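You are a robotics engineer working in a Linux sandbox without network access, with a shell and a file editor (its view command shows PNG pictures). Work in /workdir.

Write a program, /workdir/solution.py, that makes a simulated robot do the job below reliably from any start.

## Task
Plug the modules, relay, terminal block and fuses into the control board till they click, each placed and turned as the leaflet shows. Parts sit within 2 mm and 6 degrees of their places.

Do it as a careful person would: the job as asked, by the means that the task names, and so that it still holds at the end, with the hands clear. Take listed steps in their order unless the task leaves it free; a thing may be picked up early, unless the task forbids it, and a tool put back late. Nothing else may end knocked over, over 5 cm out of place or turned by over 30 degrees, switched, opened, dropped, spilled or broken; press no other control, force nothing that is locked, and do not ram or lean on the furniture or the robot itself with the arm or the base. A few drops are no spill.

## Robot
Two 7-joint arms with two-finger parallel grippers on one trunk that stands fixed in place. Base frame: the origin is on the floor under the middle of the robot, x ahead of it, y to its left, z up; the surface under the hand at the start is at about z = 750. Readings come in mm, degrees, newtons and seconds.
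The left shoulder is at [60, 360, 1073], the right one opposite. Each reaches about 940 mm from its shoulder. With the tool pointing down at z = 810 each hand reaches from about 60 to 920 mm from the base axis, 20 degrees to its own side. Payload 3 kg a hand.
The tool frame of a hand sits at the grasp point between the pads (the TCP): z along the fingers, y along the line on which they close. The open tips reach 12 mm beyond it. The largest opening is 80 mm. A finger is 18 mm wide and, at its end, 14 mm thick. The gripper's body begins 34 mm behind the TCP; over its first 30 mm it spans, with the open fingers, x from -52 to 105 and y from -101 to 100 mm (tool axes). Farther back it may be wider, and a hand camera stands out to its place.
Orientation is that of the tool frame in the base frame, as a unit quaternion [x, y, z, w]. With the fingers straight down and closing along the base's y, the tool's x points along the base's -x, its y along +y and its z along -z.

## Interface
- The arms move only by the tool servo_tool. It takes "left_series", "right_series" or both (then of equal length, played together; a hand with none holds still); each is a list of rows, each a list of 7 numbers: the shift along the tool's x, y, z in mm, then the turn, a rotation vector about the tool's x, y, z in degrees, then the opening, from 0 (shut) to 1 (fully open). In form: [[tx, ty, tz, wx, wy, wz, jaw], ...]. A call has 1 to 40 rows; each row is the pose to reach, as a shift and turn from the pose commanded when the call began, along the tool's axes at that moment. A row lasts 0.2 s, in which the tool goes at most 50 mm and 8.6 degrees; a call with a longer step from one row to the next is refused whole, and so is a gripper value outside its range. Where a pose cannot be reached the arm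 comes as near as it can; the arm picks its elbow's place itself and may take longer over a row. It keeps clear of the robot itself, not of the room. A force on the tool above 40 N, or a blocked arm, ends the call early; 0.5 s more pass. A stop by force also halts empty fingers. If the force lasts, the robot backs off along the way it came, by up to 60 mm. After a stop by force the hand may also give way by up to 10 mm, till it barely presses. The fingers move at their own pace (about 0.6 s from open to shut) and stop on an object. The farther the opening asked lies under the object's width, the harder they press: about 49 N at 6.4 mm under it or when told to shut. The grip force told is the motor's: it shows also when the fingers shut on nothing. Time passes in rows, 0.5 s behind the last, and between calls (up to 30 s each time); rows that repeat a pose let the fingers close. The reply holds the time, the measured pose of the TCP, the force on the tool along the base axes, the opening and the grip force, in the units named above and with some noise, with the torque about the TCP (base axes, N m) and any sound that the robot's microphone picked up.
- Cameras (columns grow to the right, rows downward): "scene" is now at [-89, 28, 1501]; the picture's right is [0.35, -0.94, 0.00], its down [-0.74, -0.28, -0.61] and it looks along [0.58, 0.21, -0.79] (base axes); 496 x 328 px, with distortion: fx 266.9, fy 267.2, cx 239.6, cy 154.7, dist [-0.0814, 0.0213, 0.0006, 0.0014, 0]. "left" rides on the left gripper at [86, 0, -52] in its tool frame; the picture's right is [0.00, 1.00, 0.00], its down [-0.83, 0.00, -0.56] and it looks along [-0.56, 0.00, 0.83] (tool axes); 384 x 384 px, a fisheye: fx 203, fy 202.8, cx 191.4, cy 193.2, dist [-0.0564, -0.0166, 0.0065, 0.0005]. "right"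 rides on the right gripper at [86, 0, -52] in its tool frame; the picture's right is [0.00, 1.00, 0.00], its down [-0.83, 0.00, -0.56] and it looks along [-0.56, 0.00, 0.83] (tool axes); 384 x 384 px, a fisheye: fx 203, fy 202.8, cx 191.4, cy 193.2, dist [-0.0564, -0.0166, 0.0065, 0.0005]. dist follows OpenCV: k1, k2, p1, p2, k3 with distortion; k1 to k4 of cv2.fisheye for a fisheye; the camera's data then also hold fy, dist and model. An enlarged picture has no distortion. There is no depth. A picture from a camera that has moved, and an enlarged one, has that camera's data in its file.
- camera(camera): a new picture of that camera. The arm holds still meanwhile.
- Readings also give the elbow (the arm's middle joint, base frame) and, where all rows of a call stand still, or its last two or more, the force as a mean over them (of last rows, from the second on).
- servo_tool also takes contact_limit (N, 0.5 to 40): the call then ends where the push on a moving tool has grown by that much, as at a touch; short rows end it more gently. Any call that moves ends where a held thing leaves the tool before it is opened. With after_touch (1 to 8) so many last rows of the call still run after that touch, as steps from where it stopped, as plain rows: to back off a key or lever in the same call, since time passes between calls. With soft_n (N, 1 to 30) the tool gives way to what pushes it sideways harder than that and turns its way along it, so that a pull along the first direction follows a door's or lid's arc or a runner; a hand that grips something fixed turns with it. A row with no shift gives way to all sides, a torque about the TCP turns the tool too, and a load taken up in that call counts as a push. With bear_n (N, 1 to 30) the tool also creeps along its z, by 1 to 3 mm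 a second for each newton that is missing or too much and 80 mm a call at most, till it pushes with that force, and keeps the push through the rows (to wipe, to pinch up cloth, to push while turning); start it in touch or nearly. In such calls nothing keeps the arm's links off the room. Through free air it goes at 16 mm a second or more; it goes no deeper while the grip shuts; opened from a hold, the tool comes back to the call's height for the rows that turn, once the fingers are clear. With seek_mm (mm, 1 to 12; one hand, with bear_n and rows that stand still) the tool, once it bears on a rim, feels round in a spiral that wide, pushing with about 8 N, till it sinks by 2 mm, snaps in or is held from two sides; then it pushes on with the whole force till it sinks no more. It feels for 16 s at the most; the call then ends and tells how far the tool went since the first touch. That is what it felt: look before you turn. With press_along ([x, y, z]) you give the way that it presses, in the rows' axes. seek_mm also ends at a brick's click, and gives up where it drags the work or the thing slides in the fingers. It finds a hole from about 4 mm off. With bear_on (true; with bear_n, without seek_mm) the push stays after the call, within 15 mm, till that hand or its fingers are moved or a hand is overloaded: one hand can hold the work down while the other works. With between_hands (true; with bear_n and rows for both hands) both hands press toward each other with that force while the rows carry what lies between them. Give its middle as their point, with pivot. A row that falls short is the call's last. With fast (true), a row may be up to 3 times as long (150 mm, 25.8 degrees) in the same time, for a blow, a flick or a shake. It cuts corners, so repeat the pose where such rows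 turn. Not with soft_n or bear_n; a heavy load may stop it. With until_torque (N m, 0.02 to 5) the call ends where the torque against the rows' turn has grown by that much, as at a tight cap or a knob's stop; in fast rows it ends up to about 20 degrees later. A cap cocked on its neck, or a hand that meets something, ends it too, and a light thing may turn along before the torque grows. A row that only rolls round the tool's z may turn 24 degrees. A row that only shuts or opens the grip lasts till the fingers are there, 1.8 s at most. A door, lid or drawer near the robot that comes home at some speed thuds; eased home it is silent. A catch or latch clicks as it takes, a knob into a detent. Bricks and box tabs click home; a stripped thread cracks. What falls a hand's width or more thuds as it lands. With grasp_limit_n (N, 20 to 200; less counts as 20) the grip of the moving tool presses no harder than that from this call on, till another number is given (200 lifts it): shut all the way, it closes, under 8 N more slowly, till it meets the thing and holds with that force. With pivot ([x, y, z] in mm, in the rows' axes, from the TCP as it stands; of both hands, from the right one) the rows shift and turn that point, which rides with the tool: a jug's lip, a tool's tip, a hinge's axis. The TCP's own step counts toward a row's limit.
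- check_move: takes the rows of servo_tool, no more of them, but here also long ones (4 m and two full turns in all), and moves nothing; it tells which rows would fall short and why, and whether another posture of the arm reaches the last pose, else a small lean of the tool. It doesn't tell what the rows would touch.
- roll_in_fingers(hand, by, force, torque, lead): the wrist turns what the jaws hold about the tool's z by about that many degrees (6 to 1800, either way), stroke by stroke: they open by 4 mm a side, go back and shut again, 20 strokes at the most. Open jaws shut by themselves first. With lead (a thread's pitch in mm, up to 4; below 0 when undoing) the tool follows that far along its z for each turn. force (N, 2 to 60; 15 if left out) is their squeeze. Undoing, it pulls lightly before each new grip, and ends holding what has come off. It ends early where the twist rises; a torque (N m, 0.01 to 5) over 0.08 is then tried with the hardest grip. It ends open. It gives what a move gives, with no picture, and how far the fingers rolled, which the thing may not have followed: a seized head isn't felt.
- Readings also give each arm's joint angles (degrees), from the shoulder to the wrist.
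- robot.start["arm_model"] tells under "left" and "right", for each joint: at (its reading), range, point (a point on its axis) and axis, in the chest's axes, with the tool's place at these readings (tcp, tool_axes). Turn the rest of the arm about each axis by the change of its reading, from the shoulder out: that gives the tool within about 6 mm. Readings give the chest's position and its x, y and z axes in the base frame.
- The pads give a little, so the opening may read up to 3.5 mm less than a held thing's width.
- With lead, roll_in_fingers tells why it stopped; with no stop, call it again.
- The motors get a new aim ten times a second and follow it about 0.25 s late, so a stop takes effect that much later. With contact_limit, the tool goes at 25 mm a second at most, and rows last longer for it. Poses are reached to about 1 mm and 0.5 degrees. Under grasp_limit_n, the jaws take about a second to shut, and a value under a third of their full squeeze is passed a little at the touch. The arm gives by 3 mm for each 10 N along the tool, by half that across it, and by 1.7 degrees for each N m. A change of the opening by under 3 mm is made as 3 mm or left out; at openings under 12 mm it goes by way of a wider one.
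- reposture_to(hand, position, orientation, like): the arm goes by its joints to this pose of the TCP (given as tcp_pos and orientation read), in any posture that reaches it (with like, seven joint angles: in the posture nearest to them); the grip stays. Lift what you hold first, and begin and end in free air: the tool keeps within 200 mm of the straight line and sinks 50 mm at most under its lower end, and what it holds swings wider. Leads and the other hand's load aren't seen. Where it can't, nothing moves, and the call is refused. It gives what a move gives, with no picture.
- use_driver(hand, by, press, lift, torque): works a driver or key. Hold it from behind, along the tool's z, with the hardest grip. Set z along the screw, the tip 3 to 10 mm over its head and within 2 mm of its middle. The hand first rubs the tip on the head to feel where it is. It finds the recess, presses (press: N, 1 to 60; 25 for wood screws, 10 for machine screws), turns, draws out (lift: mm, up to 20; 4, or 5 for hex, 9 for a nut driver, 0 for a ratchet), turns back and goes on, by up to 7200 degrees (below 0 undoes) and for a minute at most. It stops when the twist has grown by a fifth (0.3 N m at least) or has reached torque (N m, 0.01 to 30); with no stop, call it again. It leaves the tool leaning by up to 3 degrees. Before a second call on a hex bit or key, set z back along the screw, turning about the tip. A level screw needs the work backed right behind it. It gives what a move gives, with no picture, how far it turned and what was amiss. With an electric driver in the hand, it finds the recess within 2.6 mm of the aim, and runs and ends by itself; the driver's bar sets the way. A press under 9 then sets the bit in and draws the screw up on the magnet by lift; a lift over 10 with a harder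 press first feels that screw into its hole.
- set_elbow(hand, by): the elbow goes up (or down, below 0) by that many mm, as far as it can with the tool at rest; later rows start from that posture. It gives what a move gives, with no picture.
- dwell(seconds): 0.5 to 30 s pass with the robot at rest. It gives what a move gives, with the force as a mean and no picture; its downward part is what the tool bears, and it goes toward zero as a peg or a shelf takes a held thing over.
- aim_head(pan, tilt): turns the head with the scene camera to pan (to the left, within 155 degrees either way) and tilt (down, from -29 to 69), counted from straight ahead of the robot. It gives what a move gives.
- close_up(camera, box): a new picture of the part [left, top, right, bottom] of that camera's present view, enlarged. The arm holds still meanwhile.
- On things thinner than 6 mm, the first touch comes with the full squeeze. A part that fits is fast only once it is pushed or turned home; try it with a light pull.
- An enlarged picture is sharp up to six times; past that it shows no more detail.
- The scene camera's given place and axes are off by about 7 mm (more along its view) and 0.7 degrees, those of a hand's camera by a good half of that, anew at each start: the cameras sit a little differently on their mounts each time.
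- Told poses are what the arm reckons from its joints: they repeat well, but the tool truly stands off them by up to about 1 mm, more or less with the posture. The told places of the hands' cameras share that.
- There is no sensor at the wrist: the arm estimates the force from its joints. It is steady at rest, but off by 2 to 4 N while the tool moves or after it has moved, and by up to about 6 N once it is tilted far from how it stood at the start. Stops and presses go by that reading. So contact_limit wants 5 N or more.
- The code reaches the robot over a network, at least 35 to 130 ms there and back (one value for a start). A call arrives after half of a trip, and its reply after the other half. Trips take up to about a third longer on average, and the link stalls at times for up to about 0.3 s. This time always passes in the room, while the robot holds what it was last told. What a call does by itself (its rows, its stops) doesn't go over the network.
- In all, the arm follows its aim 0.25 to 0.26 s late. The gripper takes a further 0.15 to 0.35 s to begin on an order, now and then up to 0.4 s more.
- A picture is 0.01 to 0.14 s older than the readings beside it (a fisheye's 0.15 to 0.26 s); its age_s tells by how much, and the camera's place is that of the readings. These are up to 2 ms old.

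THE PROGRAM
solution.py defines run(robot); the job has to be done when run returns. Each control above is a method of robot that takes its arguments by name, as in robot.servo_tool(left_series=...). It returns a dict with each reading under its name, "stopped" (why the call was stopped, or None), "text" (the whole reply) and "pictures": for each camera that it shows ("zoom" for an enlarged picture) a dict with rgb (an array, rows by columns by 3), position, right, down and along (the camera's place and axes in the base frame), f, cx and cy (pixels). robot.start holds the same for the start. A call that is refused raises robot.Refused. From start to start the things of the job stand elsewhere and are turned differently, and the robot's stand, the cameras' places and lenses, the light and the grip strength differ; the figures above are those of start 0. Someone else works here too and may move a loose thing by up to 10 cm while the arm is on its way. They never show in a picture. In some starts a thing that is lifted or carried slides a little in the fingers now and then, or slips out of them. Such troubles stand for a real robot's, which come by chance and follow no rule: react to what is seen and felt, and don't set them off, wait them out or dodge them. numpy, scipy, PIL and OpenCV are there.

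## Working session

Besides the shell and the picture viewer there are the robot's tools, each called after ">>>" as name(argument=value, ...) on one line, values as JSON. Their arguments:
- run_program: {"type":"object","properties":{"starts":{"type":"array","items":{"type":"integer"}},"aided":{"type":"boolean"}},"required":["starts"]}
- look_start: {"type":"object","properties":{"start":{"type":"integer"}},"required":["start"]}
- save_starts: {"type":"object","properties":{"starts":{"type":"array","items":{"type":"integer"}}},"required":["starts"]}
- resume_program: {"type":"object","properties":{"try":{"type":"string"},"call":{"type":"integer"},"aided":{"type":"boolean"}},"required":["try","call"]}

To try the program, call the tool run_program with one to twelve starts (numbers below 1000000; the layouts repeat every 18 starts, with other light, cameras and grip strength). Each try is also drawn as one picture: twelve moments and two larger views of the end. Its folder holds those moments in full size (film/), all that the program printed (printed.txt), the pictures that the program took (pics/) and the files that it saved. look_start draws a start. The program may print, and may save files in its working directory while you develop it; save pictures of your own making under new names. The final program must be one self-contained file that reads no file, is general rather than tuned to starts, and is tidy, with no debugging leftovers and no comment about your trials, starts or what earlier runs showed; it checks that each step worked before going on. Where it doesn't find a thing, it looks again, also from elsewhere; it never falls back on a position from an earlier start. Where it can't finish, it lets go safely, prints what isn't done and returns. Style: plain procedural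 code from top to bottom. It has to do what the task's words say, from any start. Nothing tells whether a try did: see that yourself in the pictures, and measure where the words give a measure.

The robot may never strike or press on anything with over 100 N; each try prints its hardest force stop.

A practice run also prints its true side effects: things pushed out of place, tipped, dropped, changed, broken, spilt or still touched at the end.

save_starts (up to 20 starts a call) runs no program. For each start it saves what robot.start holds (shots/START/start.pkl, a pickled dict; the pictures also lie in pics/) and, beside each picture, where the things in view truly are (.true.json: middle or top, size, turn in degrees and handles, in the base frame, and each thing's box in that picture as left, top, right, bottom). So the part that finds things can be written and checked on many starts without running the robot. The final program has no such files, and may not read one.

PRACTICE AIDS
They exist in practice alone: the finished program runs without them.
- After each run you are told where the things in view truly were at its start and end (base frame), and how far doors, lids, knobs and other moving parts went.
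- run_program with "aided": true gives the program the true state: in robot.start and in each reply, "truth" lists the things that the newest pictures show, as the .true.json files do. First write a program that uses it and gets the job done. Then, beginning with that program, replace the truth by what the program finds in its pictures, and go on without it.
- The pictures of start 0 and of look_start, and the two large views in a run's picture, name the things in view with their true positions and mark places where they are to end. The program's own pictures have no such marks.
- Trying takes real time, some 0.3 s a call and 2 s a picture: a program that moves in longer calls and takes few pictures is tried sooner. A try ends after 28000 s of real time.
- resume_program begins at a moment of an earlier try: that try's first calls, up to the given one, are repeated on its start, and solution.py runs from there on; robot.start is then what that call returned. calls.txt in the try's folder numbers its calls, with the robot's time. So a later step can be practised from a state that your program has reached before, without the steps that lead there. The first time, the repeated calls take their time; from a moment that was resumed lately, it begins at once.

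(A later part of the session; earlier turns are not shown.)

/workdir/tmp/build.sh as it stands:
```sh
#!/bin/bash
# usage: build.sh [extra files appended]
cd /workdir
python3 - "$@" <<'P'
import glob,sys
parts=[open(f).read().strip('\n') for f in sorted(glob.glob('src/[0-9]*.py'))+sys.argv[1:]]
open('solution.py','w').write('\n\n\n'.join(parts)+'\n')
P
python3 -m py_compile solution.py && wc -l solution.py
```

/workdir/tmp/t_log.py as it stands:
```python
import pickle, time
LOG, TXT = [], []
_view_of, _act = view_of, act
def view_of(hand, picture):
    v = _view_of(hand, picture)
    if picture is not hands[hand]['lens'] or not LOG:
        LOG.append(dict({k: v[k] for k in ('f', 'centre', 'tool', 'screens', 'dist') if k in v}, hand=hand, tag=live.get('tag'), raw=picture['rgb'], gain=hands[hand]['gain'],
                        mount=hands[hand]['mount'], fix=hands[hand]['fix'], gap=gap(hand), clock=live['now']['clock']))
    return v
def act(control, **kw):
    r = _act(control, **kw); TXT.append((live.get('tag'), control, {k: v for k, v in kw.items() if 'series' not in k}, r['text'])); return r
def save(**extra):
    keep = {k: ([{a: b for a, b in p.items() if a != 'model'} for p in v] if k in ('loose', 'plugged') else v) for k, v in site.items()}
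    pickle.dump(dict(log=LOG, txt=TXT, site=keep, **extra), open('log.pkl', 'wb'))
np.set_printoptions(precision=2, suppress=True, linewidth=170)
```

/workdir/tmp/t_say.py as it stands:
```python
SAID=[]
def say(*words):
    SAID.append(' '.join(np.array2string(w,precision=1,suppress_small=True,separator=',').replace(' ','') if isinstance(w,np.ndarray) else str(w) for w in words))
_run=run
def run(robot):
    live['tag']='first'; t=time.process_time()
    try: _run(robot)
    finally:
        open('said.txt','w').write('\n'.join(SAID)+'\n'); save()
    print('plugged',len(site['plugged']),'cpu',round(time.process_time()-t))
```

```bash
cd /workdir; cat src/45_calib.py src/50_room.py src/55_survey.py src/90_run.py
```

```text
FINGER_LINES = [((8.8, 9.41, -4.3), (8.8, 9.41, 7)), ((8.8, 14.27, -4.3), (8.8, 14.27, 7)),
                ((7.7, 8.12, -5.32), (-7.7, 8.12, -5.32)), ((-8.8, 8.66, -6.32), (-10.2, 14.6, -17.32)),
                ((8.8, 16.28, -6.32), (10.2, 23.0, -18.32)), ((8.8, 8.66, -6.32), (10.2, 14.6, -17.32)),
                ((7.8, 10.5, 10.93), (7.8, 12.5, 10.93)), ((7.8, 2, 10.93), (7.8, 9, 10.93)),
                ((-8.8, 2, -5.32), (-8.8, 7.5, -5.32)), ((8.8, 1.5, -5.32), (8.8, 7.5, -5.32))]


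def finger_model(opening):
    """The lines of both fingers that the hand's own camera sees, in the tool frame."""
    ends = np.concatenate([(np.array(FINGER_LINES) + [0, opening / 2, 0]) * [1, side, 1] for side in (-1, 1)])
    points = np.concatenate([np.linspace(a, b, 14) for a, b in ends])
    runs = np.repeat(unit(ends[:, 1] - ends[:, 0]), 14, axis=0)
    return dict(points=points, runs=runs, faces=np.tile([EX, -EX + 0.1 * EY + 0.1 * EZ], (len(points), 1, 1)),
                owner=np.zeros(len(points), int), low=np.zeros((1, 3)), high=np.zeros((1, 3)),
                stuff=np.array([BACKGROUND]))


def contrast_at(model, pose, view, shifts, blur):
    """For each shift of the pose, the mean contrast across the model's edges."""
    edges = seen_edges(model, pose, view)
    grey = cv2.GaussianBlur(np.log(view['image'].sum(2) + 30), (0, 0), blur)
    slopes = dict(view, image=np.dstack([cv2.Sobel(grey, -1, 1, 0), cv2.Sobel(grey, -1, 0, 1)]) * blur)
    pixels = project(view, carry(pose, model['points'][edges['pick']]) + shifts[:, None])
    across = np.abs((sample(slopes, pixels) * edges['normal']).sum(-1))
    return (np.sqrt(across) * inside(view, pixels)).mean(1)


def fit_fingers(views, opening):
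    """Where the views show the fingers to be, and the share of their edges that agree."""
    model, pose = finger_model(opening), views[0]['tool']
    ahead = unit(pose[:3, 3] - views[0]['pose'][:3, 3])
    axes = np.array([pose[:3, 1], np.cross(ahead, pose[:3, 1]), ahead])
    for spans, blur in (((8, 12, 14), 4.0), ((1.5, 1.5, 3), 1.5)):
        shifts = np.array(list(itertools.product(*(np.linspace(-span, span, 25) for span in spans)))) @ axes
        score = sum(contrast_at(model, pose, view, shifts, blur) for view in views)
        pose = nudged(pose, np.r_[shifts[score.argmax()], 0, 0, 0])
    doubt = np.diag([5.0] * 3 + [0.5] * 3) ** 2
    return align(model, pose, views, (0.8, 0.6, 0.5, 0.3, 0.25), sharp=True, doubt=doubt)[:2]


def calibrate(hand):
    """Finds how the camera truly sits on the hand from its own fingers; tells whether that worked."""
    views = [dict(look(hand, carry(tool(hand), (0, side * (gap(hand) / 2 + 10), -4)), 26), screens=[]) for side in (-1, 1)]
    seen, agreed = fit_fingers(views, gap(hand))
    if agreed > 0.6:
        hands[hand]['fix'] = inverse(hands[hand]['mount']) @ inverse(seen) @ views[0]['pose']
    return agreed > 0.6
TABLE = 752


def mat_gain(colours):
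    """The gains that give the mat, which most of these colours show, its proper colour."""
    proper, gain = np.array(COLOURS['mat'][:3]), np.ones(3)
    for tolerance in (0.08, 0.05, 0.03):
        balanced = colours * gain + 1
        like = np.linalg.norm(balanced / balanced.sum(1, keepdims=True) - proper / proper.sum(), axis=1) < tolerance
        if like.sum() > 50:
            gain = proper / np.median(colours[like], axis=0)
    return gain.astype(np.float32)


def floor_grid(pose, xs, ys):
    """The points of a grid in the pose's x-y plane, rows along y and columns along x."""
    return carry(pose, np.dstack([*np.meshgrid(xs, ys), np.zeros((len(ys), len(xs)))]))


def flat_search(model, view, height, middle, span, mesh, headings):
    """The level pose at that height, within span of the middle, where the view best shows the model on the mat."""
    ticks, size = np.arange(-span, span + 1, mesh), int(model['radius'] / mesh) + 4
    places = floor_grid(frame(shift=(*middle[:2], height)), ticks, ticks)
    pixels = project(view, places)
    costs = misfit(sample(view, pixels)[:, :, None], np.arange(len(STUFF))).astype(np.float32)
    costs[~inside(view, pixels)] = 1.5
    own = floor_grid(np.eye(4), *[np.arange(-size, size + 1) * mesh] * 2)
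    best = (np.inf, None)
    for heading in headings:
        local = carry(frame((0, 0, -heading)), own)
        over = ((local[:, :, None, :2] > model['low'][:, :2]) & (local[:, :, None, :2] < model['high'][:, :2])).all(-1)
        drawn = np.where(over.any(-1), model['stuff'][np.where(over, model['high'][:, 2], -99).argmax(-1)], BACKGROUND)
        near = (np.abs(local - model['middle'])[..., :2] < model['high'][:, :2].max(0) + 16).all(-1)
        masks = {k: ((drawn == k) & near).astype(np.float32) for k in set(drawn.flat)}
        cost = sum(cv2.matchTemplate(costs[..., k].copy(), mask / np.sqrt(mask.sum()), cv2.TM_CCORR)
                   for k, mask in masks.items()) / sum(np.sqrt(mask.sum()) for mask in masks.values())
        row, column = np.unravel_index(cost.argmin(), cost.shape)
        if cost.min() < best[0]:
            best = (cost.min(), frame((0, 0, heading), places[row + size, column + size]))
    return best[1], best[0]


def mat_border(view, middle, heading, along, reach):
    """The straight border of the mat that lies that way from the middle: a pose on it with its y axis outward."""
    steps, best = np.arange(*reach, 2.0), (-1, None)
    for angle in range(heading - 26, heading + 27, 1):
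        pose = middle @ frame((0, 0, angle))
        on_mat = mat_likeness(view, floor_grid(pose, np.arange(*along, 4.0), steps)).mean(1)
        drop = np.convolve(on_mat, [-1] * 4 + [1] * 4, 'valid') / 4
        if drop.max() > best[0]:
            best = (drop.max(), pose @ frame(shift=(0, steps[drop.argmax() + 4] - 1, 0)))
    return best[1], best[0]


def mat_likeness(view, places):
    colours = sample(view, project(view, places))
    return np.clip((colours[..., 2] - colours[..., 0]) / (colours.sum(-1) + 20) / 0.12, 0, 1)


def balance(view, middle):
    """White-balances the view on the mat round that point and gives the gains used."""
    ticks = np.arange(-200, 200, 4.0)
    gain = mat_gain(sample(view, project(view, floor_grid(frame(shift=middle), ticks, ticks))).reshape(-1, 3))
    view['image'] *= gain
    return gain


def measure_site(view, board):
    """Notes the board and the mat's borders: back (the leaflet's foot), left, front and right."""
    mat = frame((0, 0, turn_of(board)[2]), board[:3, 3] - BOARD_HEIGHT * EZ)
    sides = ((0, (-200, 200), (66, 220)), (90, (-170, 60), (150, 350)), (180, (-200, 200), (100, 300)),
             (270, (-60, 170), (150, 350)))
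    site.update(board=board, mat=mat, borders=[mat_border(view, mat, *side)[0] for side in sides])


def find_board():
    """Finds the board roughly from high above, moving aside if it is not in sight; tells whether that worked."""
    start = tool('left')
    for shift in ((0, 0, 0), (120, -80, 0), (60, -200, 0)):
        if any(shift):
            glide('left', frame(shift=shift) @ start, contact_limit=15)
        view = glance('left')
        ahead = np.r_[tool('left')[:2, 3] + (280, -130), TABLE]
        hands['left']['gain'] *= balance(view, ahead)
        board, cost = flat_search(BOARD, view, TABLE + BOARD_HEIGHT, ahead, 400, 4, range(0, 360, 5))
        say('board cost', round(cost, 2))
        if cost < 1.7:
            measure_site(view, board)
            return True
    return False
CREDIBLE = 0.5
STATIONS = [(-70, -45, 180), (120, -45, 180), (60, 10, 200, 90), (-20, 10, 200, -90), (-130, 20, 170), (60, 30, 170)]


def station(x, y, z, heading=0, lean=0):
    """A pose for looking down from that place over the mat, but not too near the robot."""
    point = carry(site['mat'], (x, y, z))
    return downward(heading, (max(point[0], 400), *point[1:]), (0, lean, 0))


def bodies(parts):
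    return [(part['model'], part['pose']) for part in parts]


def middle_of(part):
    return carry(part['pose'], part['model']['middle'])


def seat_of(step):
    return site['board'] @ frame(shift=(*STEPS[step][1:], SOCKET_TOP))


def seat_for(part):
    """The pose in which the part is to end: in the first empty socket for its kind."""
    return seat_of([name for name, _, _ in STEPS].index(part['name'], len(site['plugged'])))


def fit_fixture(model, pose, views, mm):
    """Where the views show the board or the holder, known to within mm, and the share of its edges that agree."""
    doubt = np.diag([mm, mm, mm / 2, 0.5, 0.5, mm / 2]) ** 2
    rough = align(model, pose, views, [reach for reach in (8, 6, 5, 4, 3, 2, 1.5) if reach <= mm], doubt=doubt)[0]
    return align(model, rough, views, (1.5, 1, 0.7), True, doubt, pose)[:2]


def board_seen():
    """Where the left hand's camera sees the board from here, or None."""
    view = dressed(look('left', site['board'][:3, 3], 110), bodies(site['plugged']))
    pose, agreed = fit_fixture(BOARD, site['board'], [view], 10)
    return pose if agreed > 0.5 else None


def moved(view, shift):
    return dict(placed(view, shift @ view['pose']), screens=[(shift @ pose, *box) for pose, *box in view['screens']])


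def find_holder(view):
    heading, middle = int(turn_of(site['mat'])[2]), carry(site['mat'], (120, 0, 0))
    pose, cost = flat_search(HOLDER, view, middle[2] + 5, middle, 280, 3, range(heading - 45, heading + 45, 3))
    pose = fit_fixture(HOLDER, nudged(pose, -5 * np.eye(6)[2]), [view], 5)[0]
    site['holders'] = [frame((0, 0, turn_of(pose)[2]), (*pose[:2, 3], middle[2]))] if cost < 1.5 else []


def spots_in(view):
    """The places on the table where the view shows a part's colour, each with its strength and stuff."""
    places = floor_grid(site['mat'] @ frame(shift=(0, 0, 8)), np.arange(-280, 340, 2.0), np.arange(-220, 200, 2.0))
    patch = patch_of(dict(view, backdrop=fixtures() + bodies(site['plugged'])), places, 2.0)
    back, _, front, _ = (carry(inverse(border), places)[..., 1] for border in site['borders'])
    usable = (patch['screened'].reshape(back.shape) > 1000) & (back < -4) & (front < 16)
    least = np.where((np.abs(carry(inverse(site['mat']), places)[..., :2]) < (90, 70)).all(-1), 1.0, 0.5)
    spots = []
    for stuff in {model['stuff'][0] for model in MODELS.values()}:
        strength = cv2.GaussianBlur(np.maximum(patch['gain'][:, stuff].reshape(back.shape), 0) * usable, (0, 0), 2)
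        peaks = (strength > least) & (strength == cv2.dilate(strength, np.ones((11, 11))))
        spots += [dict(power=power, point=at, stuff=stuff, views=[]) for power, at in zip(strength[peaks], places[peaks])]
    return spots


def overlapping(a, b):
    """Whether the two are sightings of one thing."""
    local = [carry(inverse(one['pose']), middle_of(other)) for one, other in ((a, b), (b, a))]
    return any(((point > part['model']['low'].min(0) - 2) & (point < part['model']['high'].max(0) + 2)).all()
               for point, part in zip(local, (a, b)))


def parts_at(spots):
    """The parts that the spots' views show, the clearest first, and no more of a kind than are left to plug in."""
    wanted, fits, parts = [name for name, _, _ in STEPS[len(site['plugged']):]], [], []
    for spot, name in itertools.product(spots, set(wanted)):
        model = MODELS[name]
        if spot['views'] and model['stuff'][0] == spot['stuff']:
            known = [part['pose'] for part in site['loose'] if part['name'] == name] + [seat_for(dict(name=name))]
            known = [pose for pose in known if np.linalg.norm(pose[:3, 3] - spot['point']) < 35]
            pose, total, mean = best_pose(model, spot['point'], spot['views'], known)
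            fits.append(dict(name=name, model=model, pose=pose, total=total, mean=mean))
    for part in sorted(fits, key=lambda part: -part['total']):
        if part['mean'] > CREDIBLE and part['name'] in wanted and not any(overlapping(part, other) for other in parts):
            wanted.remove(part['name'])
            parts.append(part)
    return parts


def survey(stations):
    """Looks over the mat from the stations, and notes the holder and the loose parts."""
    wholes, spots = [], []
    for pose in stations:
        if go_to('left', pose):
            wholes.append(glance('left'))
    if wholes:
        find_holder(wholes[:2][-1])
    for spot in sorted((spot for view in wholes for spot in spots_in(view)), key=lambda spot: -spot['power']):
        if all(spot['stuff'] != other['stuff'] or np.linalg.norm(spot['point'] - other['point']) > 14 for other in spots):
            spots.append(spot)
    for pose in stations[::-1]:
        board = board_seen() if go_to('left', pose) else None
        for spot in spots if board is not None else []:
            view = moved(look('left', spot['point'], 42 if spot['stuff'] == STUFF['navy'] else 30), site['board'] @ inverse(board))
            way = unit(spot['point'] - view['pose'][:3, 3])
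            if inside(view, project(view, spot['point']), 25) and np.isinf(screen_distance(view, way[None])[0]):
                spot['views'].append(dressed(view, fixtures() + bodies(site['plugged'])))
    site['loose'] = parts_at(spots)


def find_parts():
    """Surveys the mat, from more and more places while any part is missing."""
    clear_away('right')
    for count in (2, 4, 6):
        survey([station(*place) for place in STATIONS[:count]])
        say('survey', count, [part['name'][:2] for part in site['loose']])
        if len(site['loose']) + len(site['plugged']) == len(STEPS):
            break


def get_bearings():
    """Calibrates both hands' cameras and measures the board and the mat; tells whether that worked."""
    park('right')
    if not any(go_to('left', station(x, -60, 150, 0, 25)) and calibrate('left') for x in (0, -50, 50)):
        return False
    for x in (0, 60, -60):
        board = board_seen() if go_to('left', station(x, -20, 180)) else None
        if board is not None:
            measure_site(glance('left'), frame((0, 0, turn_of(board)[2]), board[:3, 3]))
            break
    else:
        return False
    park('left')
    for place in ((190, -100, 130, 0, 25), (190, -70, 130, 180, -25), (230, -120, 130, 0, 25), (150, -80, 160, 180, -25)):
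        if go_to('right', station(*place)):
            hands['right']['gain'] *= balance(glance('right'), carry(site['mat'], (60, -60, 0)))
            if calibrate('right'):
                return park('right')
    return False

def assemble():
    """Frees the parts that lie in the way, then plugs in one part after the other in the leaflet's order."""
    find_parts()
    for _ in range(5):
        part = next(filter(in_the_way, site['loose']), None)
        say('===== in the way', part and part['name'])
        if part is None:
            break
        if not move_on(part):
            find_parts()
    for done, (name, *_) in enumerate(STEPS):
        unseen = 0
        for _ in range(14):
            live['tag'] = '%d %s' % (done, name)
            say('=====', name, round(live['now']['clock']))
            if not work_on(name):
                find_parts()
            unseen += all(part['name'] != name for part in site['loose'])
            if len(site['plugged']) > done or unseen > 2:
                break
        if len(site['plugged']) == done:
            return


def run(robot):
    set_up(robot)
    if find_board() and get_bearings():
        assemble()
        clear_away('right')
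        clear_away('left')
    else:
        print('The board was not found, or the cameras could not be checked.')
    undone = [name for name, _, _ in STEPS[len(site['plugged']):]]
    print('Not plugged in: ' + ', '.join(undone) if undone else 'All parts are plugged in.')
```

```bash
cd /workdir; cat src/60_grips.py
```

```text
# For each kind of part: how far up it the giving pads reach, how far down it the taking tips reach, and the headings
# at which those may take it.
HOLDS = {'processor': (4.0, 0.7, (0, 180)), 'driver': (5.5, 7.5, (90, -90, 0, 180)),
         'relay': (6.0, 8.0, (0, 180, 90, -90)), 'block': (4.5, 6.5, (90, -90, 0, 180)), 'fuse': (4.8, 7.3, (0, 180))}
HOVER, NEAR = 70, 26
GENTLE, FIRM = 20, 200


def holds(part):
    return HOLDS[part['name'].split()[-1]]


def backed(pose, mm):
    return pose @ frame(shift=(0, 0, -mm))


def raised(pose, mm):
    return frame(shift=(0, 0, mm)) @ pose


def heights(part):
    return carry(part['pose'], part['model']['points'])[:, 2]


def rested(part):
    """The part set exactly on the mat, unless it lies on something higher."""
    height = heights(part).min() - site['mat'][2, 3]
    return dict(part, pose=raised(part['pose'], -height)) if height < 2.5 else part


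def tip_height(pose, opening):
    return carry(pose, [(x, y * (opening / 2 + 14), 12) for x in (-9, 9) for y in (-1, 1)])[:, 2].min()


def grip_at(part, pose, use, spare):
    """The tool's pose in the part's frame, moved sideways onto the middle of what lies between the pads."""
    points = carry(inverse(pose) @ part['pose'], part['model']['points'])
    ys = points[(np.abs(points[:, 0]) < 10) & (points[:, 2] < 12.3), 1]
    ys = ys if len(ys) else points[:, 1]
    return dict(at=inverse(part['pose']) @ pose @ frame(shift=(0, (ys.max() + ys.min()) / 2, 0)), use=use,
                width=np.ptp(ys), opening=max(np.ptp(ys) + 2 * spare, 13))


def off_the_floor(part, pose, opening):
    return raised(pose, max(0, heights(part).min() + 0.5 - tip_height(pose, opening)))


def top_grips(part, room):
    """The grips from which the left hand can plug the part in."""
    _, tip, headings = holds(part)
    grips = [grip_at(part, part['pose'] @ downward(heading, (0, 0, tip + 12)), 'plug', 5) for heading in headings]
    grips = [grip for grip in grips if plugging(seat_for(part), grip['at'], grip['width'], room) is not None]
    return grips + [dict(grip, opening=grip['opening'] - 4) for grip in grips if grip['opening'] > 17]


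def side_grips(part):
    """The grips on the foot of a part that lies on its side, which leave its top free for the other hand."""
    k = np.abs(part['pose'][2, :2]).argmax()
    up, half = np.eye(3)[k] * np.sign(part['pose'][2, k]), part['model']['high'][:, k].max()
    thick = half > 4
    corner = posed([-EZ, np.cross(up, EZ), -up], up * (4 - half + 2.5 * thick) + holds(part)[0] * EZ)
    for rise, lean, spare in itertools.product((0, 3.5, 7) if thick else [0], (10, 20) if thick else [0], (5, 2.5)):
        pose = part['pose'] @ frame(shift=up * rise) @ corner @ frame((0, -lean, 0)) @ frame(shift=(9, 0, -8))
        grip = grip_at(part, pose, 'give', spare)
        yield grip_at(part, off_the_floor(part, part['pose'] @ grip['at'], grip['opening']), 'give', spare)


def loose_grips(part):
    """Any grips that will do for moving the part, the surest first. Last come those in which a lone row of pins could
    get wedged in a pad's groove."""
    model, axes = part['model'], part['pose'][:3, :3]
    low, high = np.maximum(model['low'].min(0), (-99, -99, 0)), model['high'].max(0)
    body = carry(part['pose'], low + (high - low) * (np.indices((6, 6, 6)).reshape(3, -1).T + 0.5) / 6)
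    level = axes[:, np.abs(axes[2]).argmin()]
    headings = np.degrees(np.arctan2(level[1], level[0])) + np.arange(0, 360, 10)
    upturned, scored = axes[2, 2] < -0.7, []
    for heading, tilt, lean in itertools.product(headings, (0, -15, 15), (0, -13, -25, -33, 15, 30, 43)):
        turn = downward(heading, body.mean(0)) @ frame((tilt, 0, 0)) @ frame((0, lean, 0))
        askew = np.degrees(np.arccos(np.minimum(np.abs(turn[:3, 1] @ axes), 1)))
        for along, rise in itertools.product((0, -5, 5), (0, 1.5, 5, 10)) if askew.min() < 46 else []:
            pose = raised(off_the_floor(part, turn @ frame(shift=(along, 0, -3)), 30), rise)
            local = carry(inverse(pose), body)
            bite = ((np.abs(local[:, 0]) < 9) & (local[:, 2] < 12)).mean()
            if bite > 0.25:
                awkward = (askew + (0, 0, 25)).min() + abs(lean + 20 * upturned) / 4 + abs(tilt) / 2
                wedging = askew.argmin() == 2 and STUFF['gold'] in model['stuff'] and any((tilt, along, rise))
                scored.append((awkward + 99 * wedging - 40 * bite, pose))
    for _, pose in sorted(scored, key=lambda item: item[0]):
        yield from (grip_at(part, pose, 'move', spare) for spare in (5, 2.5))


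def rooms_for(part):
    """For each hand, all that it has to keep clear of with the other arm parked."""
    return {hand: np.vstack([standing(part), widened(limb(OTHER[hand], hands[OTHER[hand]]['parked']), 15)])
            for hand in hands}


def plugging(seat, at, width, room):
    """The left arm's posture over the socket from which it can plug the part in and let go, or None."""
    return posture_through('left', [raised(seat @ at, mm) for mm in (45, 20, 0)], width + 6, room)


def reaching(hand, part, grip, room):
    """The plan by which the hand can come straight into the grip, or None."""
    way = [backed(rested(part)['pose'] @ grip['at'], mm) for mm in (HOVER, 48, NEAR, 12, 0)]
    posture = posture_through(hand, way, grip['opening'], room)
    return None if posture is None else dict(grip, hand=hand, pose=part['pose'] @ grip['at'], posture=posture)


def direct_ways(part, rooms):
    """The hands and grips that lead on to the socket without putting the part down."""
    upright = part['pose'][2, 2]
    if upright > 0.85:
        yield from (('left', grip) for grip in top_grips(part, rooms['left']))
    elif abs(upright) < 0.7:
        yield from (('right', grip) for grip in side_grips(rested(part)))


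def moving_ways(part):
    for grip in loose_grips(rested(part)):
        yield from ((hand, grip) for hand in ('right', 'left'))


def first_plan(part, ways, rooms, like=None):
    """The plan for the first of the ways that has room and has not just failed, or None. With like, only ways much
    like that plan count, and they may pass a little closer to things."""
    for hand, grip in ways:
        pose = part['pose'] @ grip['at']
        if like and ((hand, grip['use']) != (like['hand'], like['use']) or not close(pose, like['pose'], 15, 15)):
            continue
        if not any(close(pose, failed, 5, 15) for failed in site['spurned']):
            plan = reaching(hand, part, grip, widened(rooms[hand], -1.2 if like else 0))
            if plan is not None:
                return plan
    return None


def plan_pick(part, like=None):
    rooms = rooms_for(part)
    return first_plan(part, itertools.chain(direct_ways(part, rooms), moving_ways(part)), rooms, like)


def plan_move(part, like=None):
    return first_plan(part, moving_ways(part), rooms_for(part), like)


def plan_taking(part, grips, giver, like=None):
    """The left hand's plan for taking the part out of the right one, whose links are given, or None."""
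    room = np.vstack([standing(), arm_solids('right', *giver), widened(hand_solids(giver[2], gap('right')), -2.5)])
    return first_plan(part, [('left', grip) for grip in grips], {'left': room}, like)


def plan_offering(part, held):
    """The right arm's posture in which it offers the part, low over the mat, or None."""
    rooms = rooms_for(part)
    grips = top_grips(part, rooms['left'])
    places = itertools.product((80, 110), (-110, -60), (100, 150, 50, 200, 0))
    for (z, y, x), swing, lean in itertools.product(places, (0, -25, 25), (45, 55)):
        pose = frame((0, 0, swing), carry(site['mat'], (x, y, z))) @ downward(90, lean=(lean, 0, 0))
        posture = posture_through('right', [pose, backed(pose, 60)], 34, rooms['right'])
        if posture is not None and plan_taking(dict(part, pose=pose @ held), grips, links_at('right', posture)):
            return posture
    return None


def elbow_room(place, room):
    """How far the nearest thing on the table is from a place on it, up to 60 mm."""
    return clearance(rod(place + 5 * EZ, place + 20 * EZ, 30)[None], room[1:]) + 30


def free_places(part, room):
    """The places on the mat with room for the part, first those that suit both arms and are far from its edges."""
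    places = floor_grid(site['mat'], np.arange(-200, 241, 20.0), np.arange(-145, 100, 15.0)).reshape(-1, 3)
    left, right = (np.linalg.norm((places - hands[hand]['shoulder'])[:, :2], axis=1) for hand in ('left', 'right'))
    cost = np.linalg.norm(places - carry(site['mat'], (130, -115, 0)), axis=1)
    cost += 2 * np.maximum(right - 720, 0) + 3 * np.maximum(370 - left, 0) * (part['pose'][2, 2] > 0.7)
    spare = np.array([elbow_room(place, room) for place in places]) - part['model']['radius']
    inward = -np.max([carry(inverse(border), places)[:, 1] for border in site['borders'][1:]], axis=0)
    cost += 4 * np.maximum(20 - spare, 0) + 3 * np.maximum(65 - inward, 0)
    return [places[k] for k in cost.argsort() if spare[k] > 6][:25]


def handy(part, rooms):
    """Whether the part could be taken straight on toward its socket, even if it lay a little otherwise."""
    variants = (dict(part, pose=nudged(part['pose'], np.array([mm, 0, 0, 0, 0, mm]))) for mm in (0, -5, 5))
    return all(first_plan(variant, itertools.islice(direct_ways(variant, rooms), 2), rooms) for variant in variants)


def plan_setting_down(hand, part, held):
    """A new place from which the part can be picked up properly: the posture over it and the tool's pose there, or
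    None. A part that stands on its head is laid down tipped, so that it settles on its side."""
    rooms = rooms_for(part)
    tips = (65, 50, 0) if part['pose'][2, 2] < -0.7 else (0,)
    turns = (0, 45, -45, 90, -90, 135, -135, 180)
    for fussy, tip, place, turn in itertools.product((True, False), tips, free_places(part, rooms[hand]), turns):
        laid = dict(part, pose=frame((0, 0, turn)) @ part['pose'] @ inverse(held) @ frame((0, tip, 0)) @ held)
        laid['pose'][:3, 3] += place - (*middle_of(laid)[:2], heights(laid).min())
        pose = laid['pose'] @ inverse(held)
        if close(laid['pose'], part['pose'], 40, 30) or (fussy and not handy(laid, rooms)):
            continue
        posture = posture_through(hand, [raised(pose, mm) for mm in (45, 20, 4)], gap(hand) + 10, rooms[hand])
        if posture is not None:
            return posture, pose
    return None


def open_ways(part):
    """The level shifts by which the part can slide without meeting anything, those that end in the open first."""
    room, scored = standing(part), []
    for length, heading in itertools.product((25, 45, 65), range(0, 360, 15)):
        shift = carry(frame((0, 0, heading)), length * EX)
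        spare = [clearance(solids(frame(shift=share * shift + 3 * EZ) @ part['pose'], *bounds(part['model']), 0), room[1:])
                 for share in np.linspace(0, 1, 6)]
        end = np.r_[(middle_of(part) + shift)[:2], site['mat'][2, 3]]
        inward = -max(carry(inverse(border), end)[1] for border in site['borders'])
        if min(spare) > min(spare[0], 0) - 1 and inward > 25:
            scored.append((min(elbow_room(end, room), 35) + min(inward, 90) / 2 + spare[-1] / 10, shift))
    return [shift for _, shift in sorted(scored, key=lambda item: -item[0])[:6]]


def dragging_ways(part, rooms):
    """The hands and poses in which a fingertip can bear on the part's top and draw it into the open. The jaws are
    ajar, so that nothing gets wedged between them."""
    top, shifts, room = np.r_[middle_of(part)[:2], heights(part).max()], open_ways(part), standing(part)
    slants = sorted(itertools.product((0, -13, 13, -25, 25), (0, -15, 15, -28, 40, 50)), key=np.linalg.norm)
    for (tilt, lean), ahead, heading in itertools.product(slants, (0, 5), range(0, 360, 15)) if shifts else []:
        pose = downward(heading, top + ahead * unit(shifts[0])) @ frame((tilt, 0, 0)) @ frame((0, lean, 0))
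        pose = pose @ frame(shift=(8.5 * np.sign(lean), -15 * np.sign(tilt) if tilt else 9, -12))
        for shift, hand in itertools.product(shifts, hands) if clearance(hand_solids(pose, 4), room) >= 0 else []:
            drawn = [frame(shift=share * shift) @ pose for share in (0, 0.5, 1)]
            if posture_through(hand, drawn, 4, rooms[hand]) is not None:
                yield hand, dict(at=inverse(part['pose']) @ pose, use='drag', opening=4, shift=shift)


def plan_drag(part, like=None):
    rooms = rooms_for(part)
    return first_plan(part, dragging_ways(rested(part), rooms), rooms, like)


def in_the_way(part):
    """Whether the part lies on the board, or where the parts plugged in would leave no way to grip it."""
    beyond = (np.abs(carry(inverse(site['board']), middle_of(part))[:2]) - (85, 55)).max()
    if beyond < 0 or beyond > 50:
        return beyond < 0
    filled = [solids(seat_of(step), *bounds(MODELS[STEPS[step][0]]), 3) for step in range(len(STEPS))]
    return not first_plan(part, moving_ways(part), {hand: np.vstack([room, *filled])
                                                    for hand, room in rooms_for(part).items()})
```

```bash
cd /workdir; cat src/70_work.py
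```

```text
def say(*words):
    pass


def view_part(hand, part):
    """An enlarged view of the part, with the things round it marked as known."""
    near = [other for other in site['loose'] + site['plugged']
            if other is not part and np.linalg.norm(middle_of(other) - middle_of(part)) < 90]
    return dressed(look(hand, middle_of(part), part['model']['radius'] + 10), fixtures() + bodies(near))


def locate(hand, part):
    """Takes a close look at the part and sets its pose by that; tells whether it is there at all. Under glare its
    colours fail, and then its edges have to show it just where it was expected."""
    model, view = part['model'], view_part(hand, part)
    found, _, mean = best_pose(model, middle_of(part), [view], [part['pose']])
    patches = [patch_of(view, *grid_round(view, middle_of(part), model['radius'] + 10, 150))]
    starts = [part['pose'], found]
    fits = [tracked(model, start, view) for start in starts + [twins(model, start)[2] for start in starts]]
    worth = [evidence(model, pose, patches)[1] + 3 * agreement(model, pose, view) for pose in fits]
    pose = fits[np.argmax(np.array(worth) + (0.05, 0, 0, 0))]
    say('locate', apart(pose, part['pose']), 'm%.1f a%.2f' % (mean, agreement(model, pose, view)), 'low %.1f tilt %.0f' % (heights(dict(part, pose=pose)).min() - site['mat'][2, 3], np.degrees(np.arccos(pose[2, 2]))))
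    there = mean > CREDIBLE or (agreement(model, pose, view) > 0.38 and close(pose, part['pose'], 5, 10))
    if there:
        part.update(pose=pose, view=view)
    return there


def reads_upright(part):
    """Whether the rating printed on a fuse, a thin 1 and then a fuller digit, runs along the part's x axis."""
    xs = np.linspace(-5, 5, 51)
    top = floor_grid(part['pose'] @ frame(shift=bounds(part['model'])[1] * EZ), xs, np.linspace(-1.4, 1.4, 9))
    white = sample(part['view'], project(part['view'], top)).min(2)
    ink = (white > (white.min() + white.max()) / 2).mean(0)
    inked = xs[ink >= 0.2 * ink.max()]
    return ink @ (xs - (inked.min() + inked.max()) / 2) > 0


def holding(plan):
    """Whether the fingers stand as far apart as the plan's grip should make them."""
    width = gap(plan['hand'])
    return max(1.5, 0 if plan['use'] == 'move' else plan['width'] - 4) < width < plan['width'] + 2


def gripped(part, plan):
    """The part's pose in the frame of the tool, whose pads have squared and centred it."""
    planned = inverse(plan['at'])
    return nudged(planned, apart(inverse(tool(plan['hand'])) @ part['pose'], planned) * (1, 0, 1, 0, 1, 0))


def back_off(hand, mm):
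    glide(hand, backed(tool(hand), mm))


def feel_to(hand, pose, creep=0):
    """Goes to the pose or to a touch, creeping over the last so many mm. It tries twice, as the felt force may jump
    in free air."""
    way = tool(hand)[:3, 3] - pose[:3, 3]
    if 0 < creep < np.linalg.norm(way) - 2:
        glide(hand, frame(shift=creep * unit(way)) @ pose, contact_limit=9)
    return any(glide(hand, pose, 1.6 if creep else 35, contact_limit=limit) for limit in (7, 8))


def clear_away(hand):
    """Parks the hand, first drawing it back if it is down among things."""
    for _ in range(3):
        if park(hand):
            return True
        glide(hand, raised(backed(tool(hand), 25), 15), contact_limit=15)
    return False


def approach(part, planner, alone=True):
    """Brings a hand close to the part, looking and planning anew on the way; gives the plan, or None."""
    plan = planner(part)
    for _ in range(4):
        if plan is None:
            say('no plan')
            return None
        hand = plan['hand']
        say('plan', hand, plan['use'], lean_and_heading(hand, plan['pose']), round(plan.get('width', 0), 1), carry(inverse(site['mat']), middle_of(part)))
        if (alone and not clear_away(OTHER[hand])) or not travel(hand, plan['posture']):
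            say('no way')
            site['spurned'] += [plan['pose']] * alone
            clear_away(hand)
            return None
        set_jaw(hand, plan['opening'])
        if not locate(hand, part):
            site['spurned'] += [plan['pose']] * alone
            return None
        plan = planner(part, plan) or planner(part)
        if plan is None or plan['hand'] != hand or not close(backed(plan['pose'], HOVER), tool(hand), 20, 18):
            continue
        hands[hand]['jaw'] = plan['opening']
        feel_to(hand, backed(plan['pose'], NEAR))
        found = locate(hand, part)
        plan = planner(part, plan) if found else None
        if plan is not None and close(backed(plan['pose'], NEAR), tool(hand), 10, 12):
            return plan
        back_off(hand, HOVER - NEAR)
        plan = planner(part) if found else None
    return None


def close_on(part, plan):
    """Slides the open fingers round the part, down to the floor if it is low, and shuts them. Draws back and tells
    so if they do not hold it."""
    hand, pose = plan['hand'], plan['pose']
    low = plan['use'] != 'plug' and tip_height(pose, plan['opening']) < heights(part).min() + 1
    if abs(hands[hand]['jaw'] - plan['opening']) > 1.5:
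        set_jaw(hand, plan['opening'])
    glide(hand, backed(pose, 20), contact_limit=12)
    feel_to(hand, backed(pose, -2.5 * low), 7 * low)
    say('down', apart(tool(hand), pose), 'low' * bool(low), live['now']['stopped'] and 'stop')
    if close(tool(hand), pose, 4, 3):
        set_jaw(hand, 0, grasp_limit_n=GENTLE)
        say('gap', gap(hand), round(plan['width'], 1))
        if holding(plan):
            return True
        set_jaw(hand, plan['opening'])
    back_off(hand, 50)
    return False


def wipe_off(hand, low):
    """Rubs the open fingers on the mat, upright at that pose, to strip off a part that hangs on a pad by its pins."""
    upright = downward(lean_and_heading(hand, low)[3], (*low[:2, 3], site['mat'][2, 3] + 12))
    if posture_through(hand, [raised(upright, 40), upright], gap(hand) + 20, widened(standing(), -1)) is None:
        return
    glide(hand, raised(upright, 35))
    feel_to(hand, raised(upright, -3))
    strokes = [tool(hand) @ frame(shift=(0, y, 0)) for y in (0, 0, 0, 5, 10, 5, 0, -5, -10, -5, 0, 0)]
    act('servo_tool', **{hand + '_series': rows_for(hand, strokes)}, bear_n=28)
    say('wiped', apart(tool(hand), upright), live['now']['stopped'])
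    back_off(hand, 50)


def set_down(hand, part, held):
    """Lays the part, turned as its pose has it, on a free place of the mat and lets go; tells whether it lies there."""
    plan = plan_setting_down(hand, part, held) if gap(hand) > 1.5 else None
    if plan is not None and travel(hand, plan[0]):
        glide(hand, raised(plan[1], 14))
    if gap(hand) > 1.5:
        feel_to(hand, raised(tool(hand), site['mat'][2, 3] - 4 - heights(dict(part, pose=tool(hand) @ held)).min()), 9)
    carried, low = gap(hand) > 1.5, tool(hand)
    part = dict(part, pose=low @ held)
    say('set down' if carried else 'LOST', carry(inverse(site['mat']), tool(hand)[:3, 3]), gap(hand), plan is None and 'unplanned')
    set_jaw(hand, gap(hand) + 12)
    back_off(hand, 50)
    if carried and locate(hand, part):
        site['loose'].append(part)
        return True
    if carried:
        wipe_off(hand, low)
    return False


def is_fuse(part):
    return part['name'].endswith('fuse')


def squared(part, offered):
    """A fuse's pose as it is offered. Seen end on, it shows neither its pitch nor its place along its length, so these
    are taken from the giver's pads, allowing for the mismatch between the arms that the other parts have shown."""
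    head, along = bounds(part['model'])[1] * EZ, offered[:3, 0] * np.sign(offered[:3, 0] @ part['pose'][:3, 0])
    twist = np.degrees(np.cross(part['pose'][:3, 0], along))
    if np.linalg.norm(twist) > 7 or not site['mismatches']:
        return part['pose']
    pose = nudged(part['pose'] @ frame(shift=head), np.r_[0, 0, 0, twist])
    ray = unit(pose[:3, 3] - part['view']['pose'][:3, 3])
    miss = (carry(offered, head) + np.median(site['mismatches'], axis=0) - pose[:3, 3]) @ along
    say('squared', twist, round(miss, 1))
    return frame(shift=ray * np.clip(miss / (ray @ along), -4, 4)) @ pose @ frame(shift=-head)


def hand_over(part, held):
    """Passes the part from the right hand to the left; gives the left's plan and the part's pose in it, or None."""
    if not travel('right', plan_offering(part, held)):
        say('not offered')
        return None
    offered = tool('right') @ held
    grips, part = top_grips(part, standing()), dict(part, pose=offered)

    def planner(part, like=None):
        # The two arms' reckonings differ a little, so the giver is taken to stand where the part is seen.
        giver = frame(shift=np.clip(apart(part['pose'], offered)[:3], -3, 3)) @ tool('right')
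        links = (*links_at('right', joints('right'))[:2], giver)
        leaned = dict(part, pose=nudged(part['pose'], np.r_[0, 0, 0, 4 * giver[:3, 1]]))
        return plan_taking(part, grips, links, like) or plan_taking(leaned, grips, links, like)

    for _ in range(2):
        plan = approach(part, planner, alone=False) if gap('right') > 1.5 else None
        if plan is not None and close_on(part, plan):
            say('offered off', apart(part['pose'], offered))
            if is_fuse(part):
                part['pose'] = squared(part, offered)
            else:
                site['mismatches'].append(apart(part['pose'], offered)[:3])
            held = gripped(part, plan)
            set_jaw('right', gap('right') + 12)
            back_off('right', 60)
            clear_away('right')
            if is_fuse(part) and not reads_upright(part):
                turned = held @ frame((0, 0, 180))
                say('turned')
                held = held if plugging(seat_for(part), inverse(turned), plan['width'], standing()) is None else turned
            return plan, held
    clear_away('left')
    return None


def in_hand(part, held):
    """Where the left hand's camera shows the part to be between the pads, in which it may have slid, or None."""
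    model = part['model']
    view = look('left', carry(tool('left') @ held, model['middle']), model['radius'] + 8)
    axes = np.kron(np.eye(2), view['tool'][:3, :3])
    doubt = axes @ np.diag([0.15, 0.5, 2, 3, 0.3, 1.5] if is_fuse(part) else [0.4, 0.5, 2, 2, 4, 1.5]) ** 2 @ axes.T
    slides = [(0, 0), (0, 3), (0, -3)] + [(4, 0), (-4, 0)] * (not is_fuse(part))
    fits = [tracked(model, view['tool'] @ frame(shift=(x, 0, z)) @ held, view, doubt) for x, z in slides]
    agreed = np.array([agreement(model, pose, view) for pose in fits])
    best = np.argmax(agreed + 0.04 * (np.arange(len(fits)) == 0))
    say('held', apart(inverse(view['tool']) @ fits[best], held), 'a%.2f' % agreed[best], best)
    return inverse(view['tool']) @ fits[best] if agreed[best] > 0.25 else None


def pin_length(part):
    return -bounds(part['model'])[0][2]


def entered(part, pose, seat, slack=0):
    """Whether the part in that pose has its pins in the right holes. A fuse fits both ways round, and has no wrong
    holes beside the right ones."""
    fuse = is_fuse(part)
    off = apart(pose @ frame((0, 0, 180 * (fuse and pose[:3, 0] @ seat[:3, 0] < 0))), seat)
    return (np.linalg.norm(off[:2]) < (3 if fuse else 1.6) + slack and off[2] < pin_length(part) + 0.7 + slack
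            and np.linalg.norm(off[3:]) < 7 + slack)


def seat_seen(part, pose, seat):
    """Where the left hand's camera shows the part's seat to be, past the part in that pose."""
    socket = inverse(site['board']) @ seat_for(part)
    view = dressed(look('left', seat[:3, 3], 45), bodies(site['plugged']) + [(part['model'], pose)])
    board, agreed = fit_fixture(BOARD, seat @ inverse(socket), [view], 3)
    say('board', apart(board @ socket, seat), round(agreed, 2))
    return board @ socket if agreed > 0.6 else seat


def force():
    return np.array(live['now']['left_wrist_force'])


def shift_shut(shift):
    """Shifts the pose that the shut left hand aims at along the tool's axes; tells why it was stopped, if it was."""
    return act('servo_tool', left_series=[[*map(float, share * shift), 0, 0, 0, 0] for share in (0.5, 1, 1)])['stopped']


def push_down(aim, free, stroke):
    """Pushes down with the left hand, harder step by step, and ends with a firm stroke of so many mm unless the part
    has clicked home by then. The arm bends aside under the load, so each step steers it back over the aim; it leaves
    off if the tool strays all the same. free is the force that is read in free air."""
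    start, gone, strays = tool('left'), np.zeros(3), []
    for _ in range(12):
        strays.append((tool('left')[:3, 3] - aim - 0.13 * (force() - free))[:2])
        if np.linalg.norm(strays[-1]) > max(2.5, np.linalg.norm(strays[0]) + 1):
            say('STRAYED')
            break
        bend = np.clip((strays[-1] - strays[0] - gone[:2]) / max(-gone[2], 3), -0.4, 0.4)
        last = np.linalg.norm(force()) > 30
        shift = np.r_[-bend, -1] * (stroke if last else 2.6) - np.r_[strays[-1], 0]
        gone += shift
        stopped = shift_shut(shift @ start[:3, :3])
        say('press', force() - free, tool('left')[:3, 3] - aim, live['clicked'], stopped and 'stop')
        if stopped:
            return
        if last or (live['clicked'] and np.linalg.norm(force()) > 23):
            break
    shift_shut((tool('left')[:3, 3] - start[:3, 3] - gone) @ start[:3, :3])


def ease_in(part, goal):
    """Feels the held part's pins lightly into the mouths of their holes, and pushes it straight on toward the tool's
    goal pose if it has found the right ones."""
    free, deep = force(), pin_length(part) - 1
    feel_to('left', raised(goal, 2), 9)
    say('felt', apart(tool('left'), goal))
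    sank = apart(tool('left'), goal)[2] < deep
    if not sank:
        reply = act('servo_tool', left_series=[[0.0] * 7] * 3, bear_n=9, seek_mm=2)
        sank = 'sank' in (reply['stopped'] or '') or apart(tool('left'), goal)[2] < deep
        say('sought', apart(tool('left'), goal), sank, live['now'].get('the left tool went since the first touch'))
    off = carry(inverse(goal), tool('left')[:3, 3])
    if sank and not live['clicked'] and np.linalg.norm(off[:2]) < (3 if is_fuse(part) else 2.2):
        push_down(carry(goal, off * EX), free, 9)


def insert(part, held, plan):
    """Brings the held part over its socket, aims by eye and plugs it in. Gives the seat as seen from there once the
    part has clicked or stands too deep to fall over, or None."""
    seat, pins = seat_for(part), pin_length(part)
    if not travel('left', plugging(seat, inverse(held), plan['width'], widened(standing(), -1.2))):
        say('no way to socket')
        return None
    for offset in (0, 0, 1.2, -1.2):
        glide('left', raised(seat, pins + 12) @ inverse(held))
        set_jaw('left', 0, grasp_limit_n=FIRM)
        held = in_hand(part, held) if holding(plan) else None
        if held is None or plugging(seat, inverse(held), plan['width'], widened(standing(), -2)) is None:
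            say('badly held')
            break
        seat = seat_seen(part, tool('left') @ held, seat)
        goal = seat @ inverse(held) @ frame(shift=offset * EX)
        for height in (5, 1.5):
            glide('left', raised(goal, pins + height))
        live['clicked'] = False
        ease_in(part, goal)
        say('seek', apart(tool('left') @ held, seat), live['clicked'])
        pushed = None if live['clicked'] or not holding(plan) else in_hand(part, held)
        held = held if pushed is None else pushed
        deep = pushed is not None and apart(tool('left') @ held, seat)[2] < pins - 2.7
        if live['clicked'] or (deep and entered(part, tool('left') @ held, seat)):
            return seat
        glide('left', raised(tool('left'), 12))
    set_jaw('left', 0, grasp_limit_n=GENTLE)
    glide('left', raised(tool('left'), 30))
    return None


def press_home(part, seat, stroke):
    """Presses on the top of a part that stands in its socket with the shut fingertips. Tells whether it clicked, or
    lay so low that it was home already."""
    over, model = tool('left'), part['model']
    top = model['high'][np.abs(model['low'] + model['high'])[:, 0] < 20, 2].max()
    set_jaw('left', 0)
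    live['clicked'], free = False, force()
    feel_to('left', posed(over[:3, :3].T, carry(seat, (2, 0, top + 11))), 9)
    low = carry(inverse(seat) @ tool('left'), 12 * EZ)[2] < top + 0.8
    say('touch', round(carry(inverse(seat) @ tool('left'), 12 * EZ)[2] - top, 1))
    push_down(tool('left')[:3, 3], free, 0 if low else stroke)
    glide('left', over)
    return live['clicked'] or low


def make_fast(part, seat, home):
    """Looks whether the part under the left hand stands in its socket, presses it down unless it has clicked and is
    seen to be right home, and notes it as plugged in; tells whether it is."""
    for stroke in (9, 12, 12, None):
        if not locate('left', part) or not entered(part, part['pose'], seat, 2.5 * home):
            break
        if home and apart(part['pose'], seat)[2] < (1 if stroke == 9 else 3):
            site['plugged'].append(dict(part, pose=seat_for(part)))
            site['loose'] = [other for other in site['loose'] if other is not part]
            return True
        home = stroke is not None and press_home(part, seat, stroke)
    say('NOT SEATED')
    return False


def plug_in(part, held, plan):
    """Plugs the held part in, lets go, and sees to it that it sits; tells whether the hand is rid of it."""
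    seat = insert(part, held, plan)
    if seat is None:
        return False
    set_jaw('left', gap('left') + 8)
    glide('left', raised(tool('left'), 35))
    site['loose'].append(dict(part, pose=seat))
    make_fast(site['loose'][-1], seat, live['clicked'])
    glide('left', raised(tool('left'), 25))
    return True


def lift(plan):
    """Lifts what the fingers have shut on. Lets go of it and tells so if it is fixed."""
    hand, start = plan['hand'], tool(plan['hand'])
    glide(hand, backed(start, 14), contact_limit=30)
    fixed = close(tool(hand), start, 6, 8) and gap(hand) > 1.5
    if fixed:
        say('FIXED')
        set_jaw(hand, gap(hand) + 6)
    glide(hand, backed(start, 50))
    return not fixed


def advance(part, planner):
    """Takes the part one stage on: into its socket if it is gripped for that, else to a better place. Tells whether
    its place is known afterwards."""
    plan = approach(part, planner)
    if plan is None:
        return False
    if plan['use'] == 'plug' and entered(part, part['pose'], seat_for(part), 3):
        if make_fast(part, seat_seen(part, part['pose'], seat_for(part)), False):
            back_off('left', 35)
            return True
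    held = gripped(part, plan) if close_on(part, plan) else None
    if held is None or not lift(plan):
        site['spurned'].append(plan['pose'])
        return False
    site.update(loose=[other for other in site['loose'] if other is not part], spurned=[])
    taken = hand_over(part, held) if plan['use'] == 'give' and holding(plan) else None
    if taken:
        plan, held = taken
    if plan['use'] == 'plug':
        part = dict(part, pose=seat_for(part))
    return (plan['use'] == 'plug' and holding(plan) and plug_in(part, held, plan)) or set_down(plan['hand'], part, held)


def drag(part):
    """Draws a part that cannot be gripped where it lies into the open, under a fingertip. It has to be looked for
    again afterwards, so this tells that its place is not known."""
    plan = approach(part, plan_drag)
    if plan is not None:
        hand = plan['hand']
        feel_to(hand, backed(plan['pose'], -5), 9)
        say('drag', apart(tool(hand), plan['pose']), plan['shift'])
        drawn = [frame(shift=share * plan['shift']) @ tool(hand) for share in np.linspace(0, 1, 12)]
        act('servo_tool', **{hand + '_series': rows_for(hand, drawn)}, bear_n=5)
        say('dragged', apart(tool(hand), plan['pose']), live['now']['stopped'])
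        back_off(hand, 60)
    site['spurned'] = []
    return False


def move_on(part):
    """Brings a part out of a tight place, by gripping or else by dragging; tells whether its place is known then."""
    return advance(part, plan_move) if plan_move(part) else drag(part)


def work_on(name):
    """Does the next thing toward plugging in a part of that name; tells whether all places are still known."""
    parts = [part for part in site['loose'] if part['name'] == name]
    parts.sort(key=lambda part: np.linalg.norm(middle_of(part) - hands['right']['shoulder']))
    if not parts:
        say('not seen')
        return False
    for part in parts:
        if plan_pick(part):
            return advance(part, plan_pick)
    for other in site['loose']:
        if other is not parts[0] and np.linalg.norm(middle_of(other) - middle_of(parts[0])) < 50 and plan_move(other):
            say('neighbour', other['name'])
            return advance(other, plan_move)
    return drag(parts[0])
```

```bash
cd /workdir; cp -r src tmp/src_ctx10a; tmp/build.sh tmp/t_log.py tmp/t_say.py; df -h /workdir | tail -1; du -sh runs
```

```text
1903 solution.py
/dev/vda        252G   11G   71G  13% /
8.9G	runs
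```

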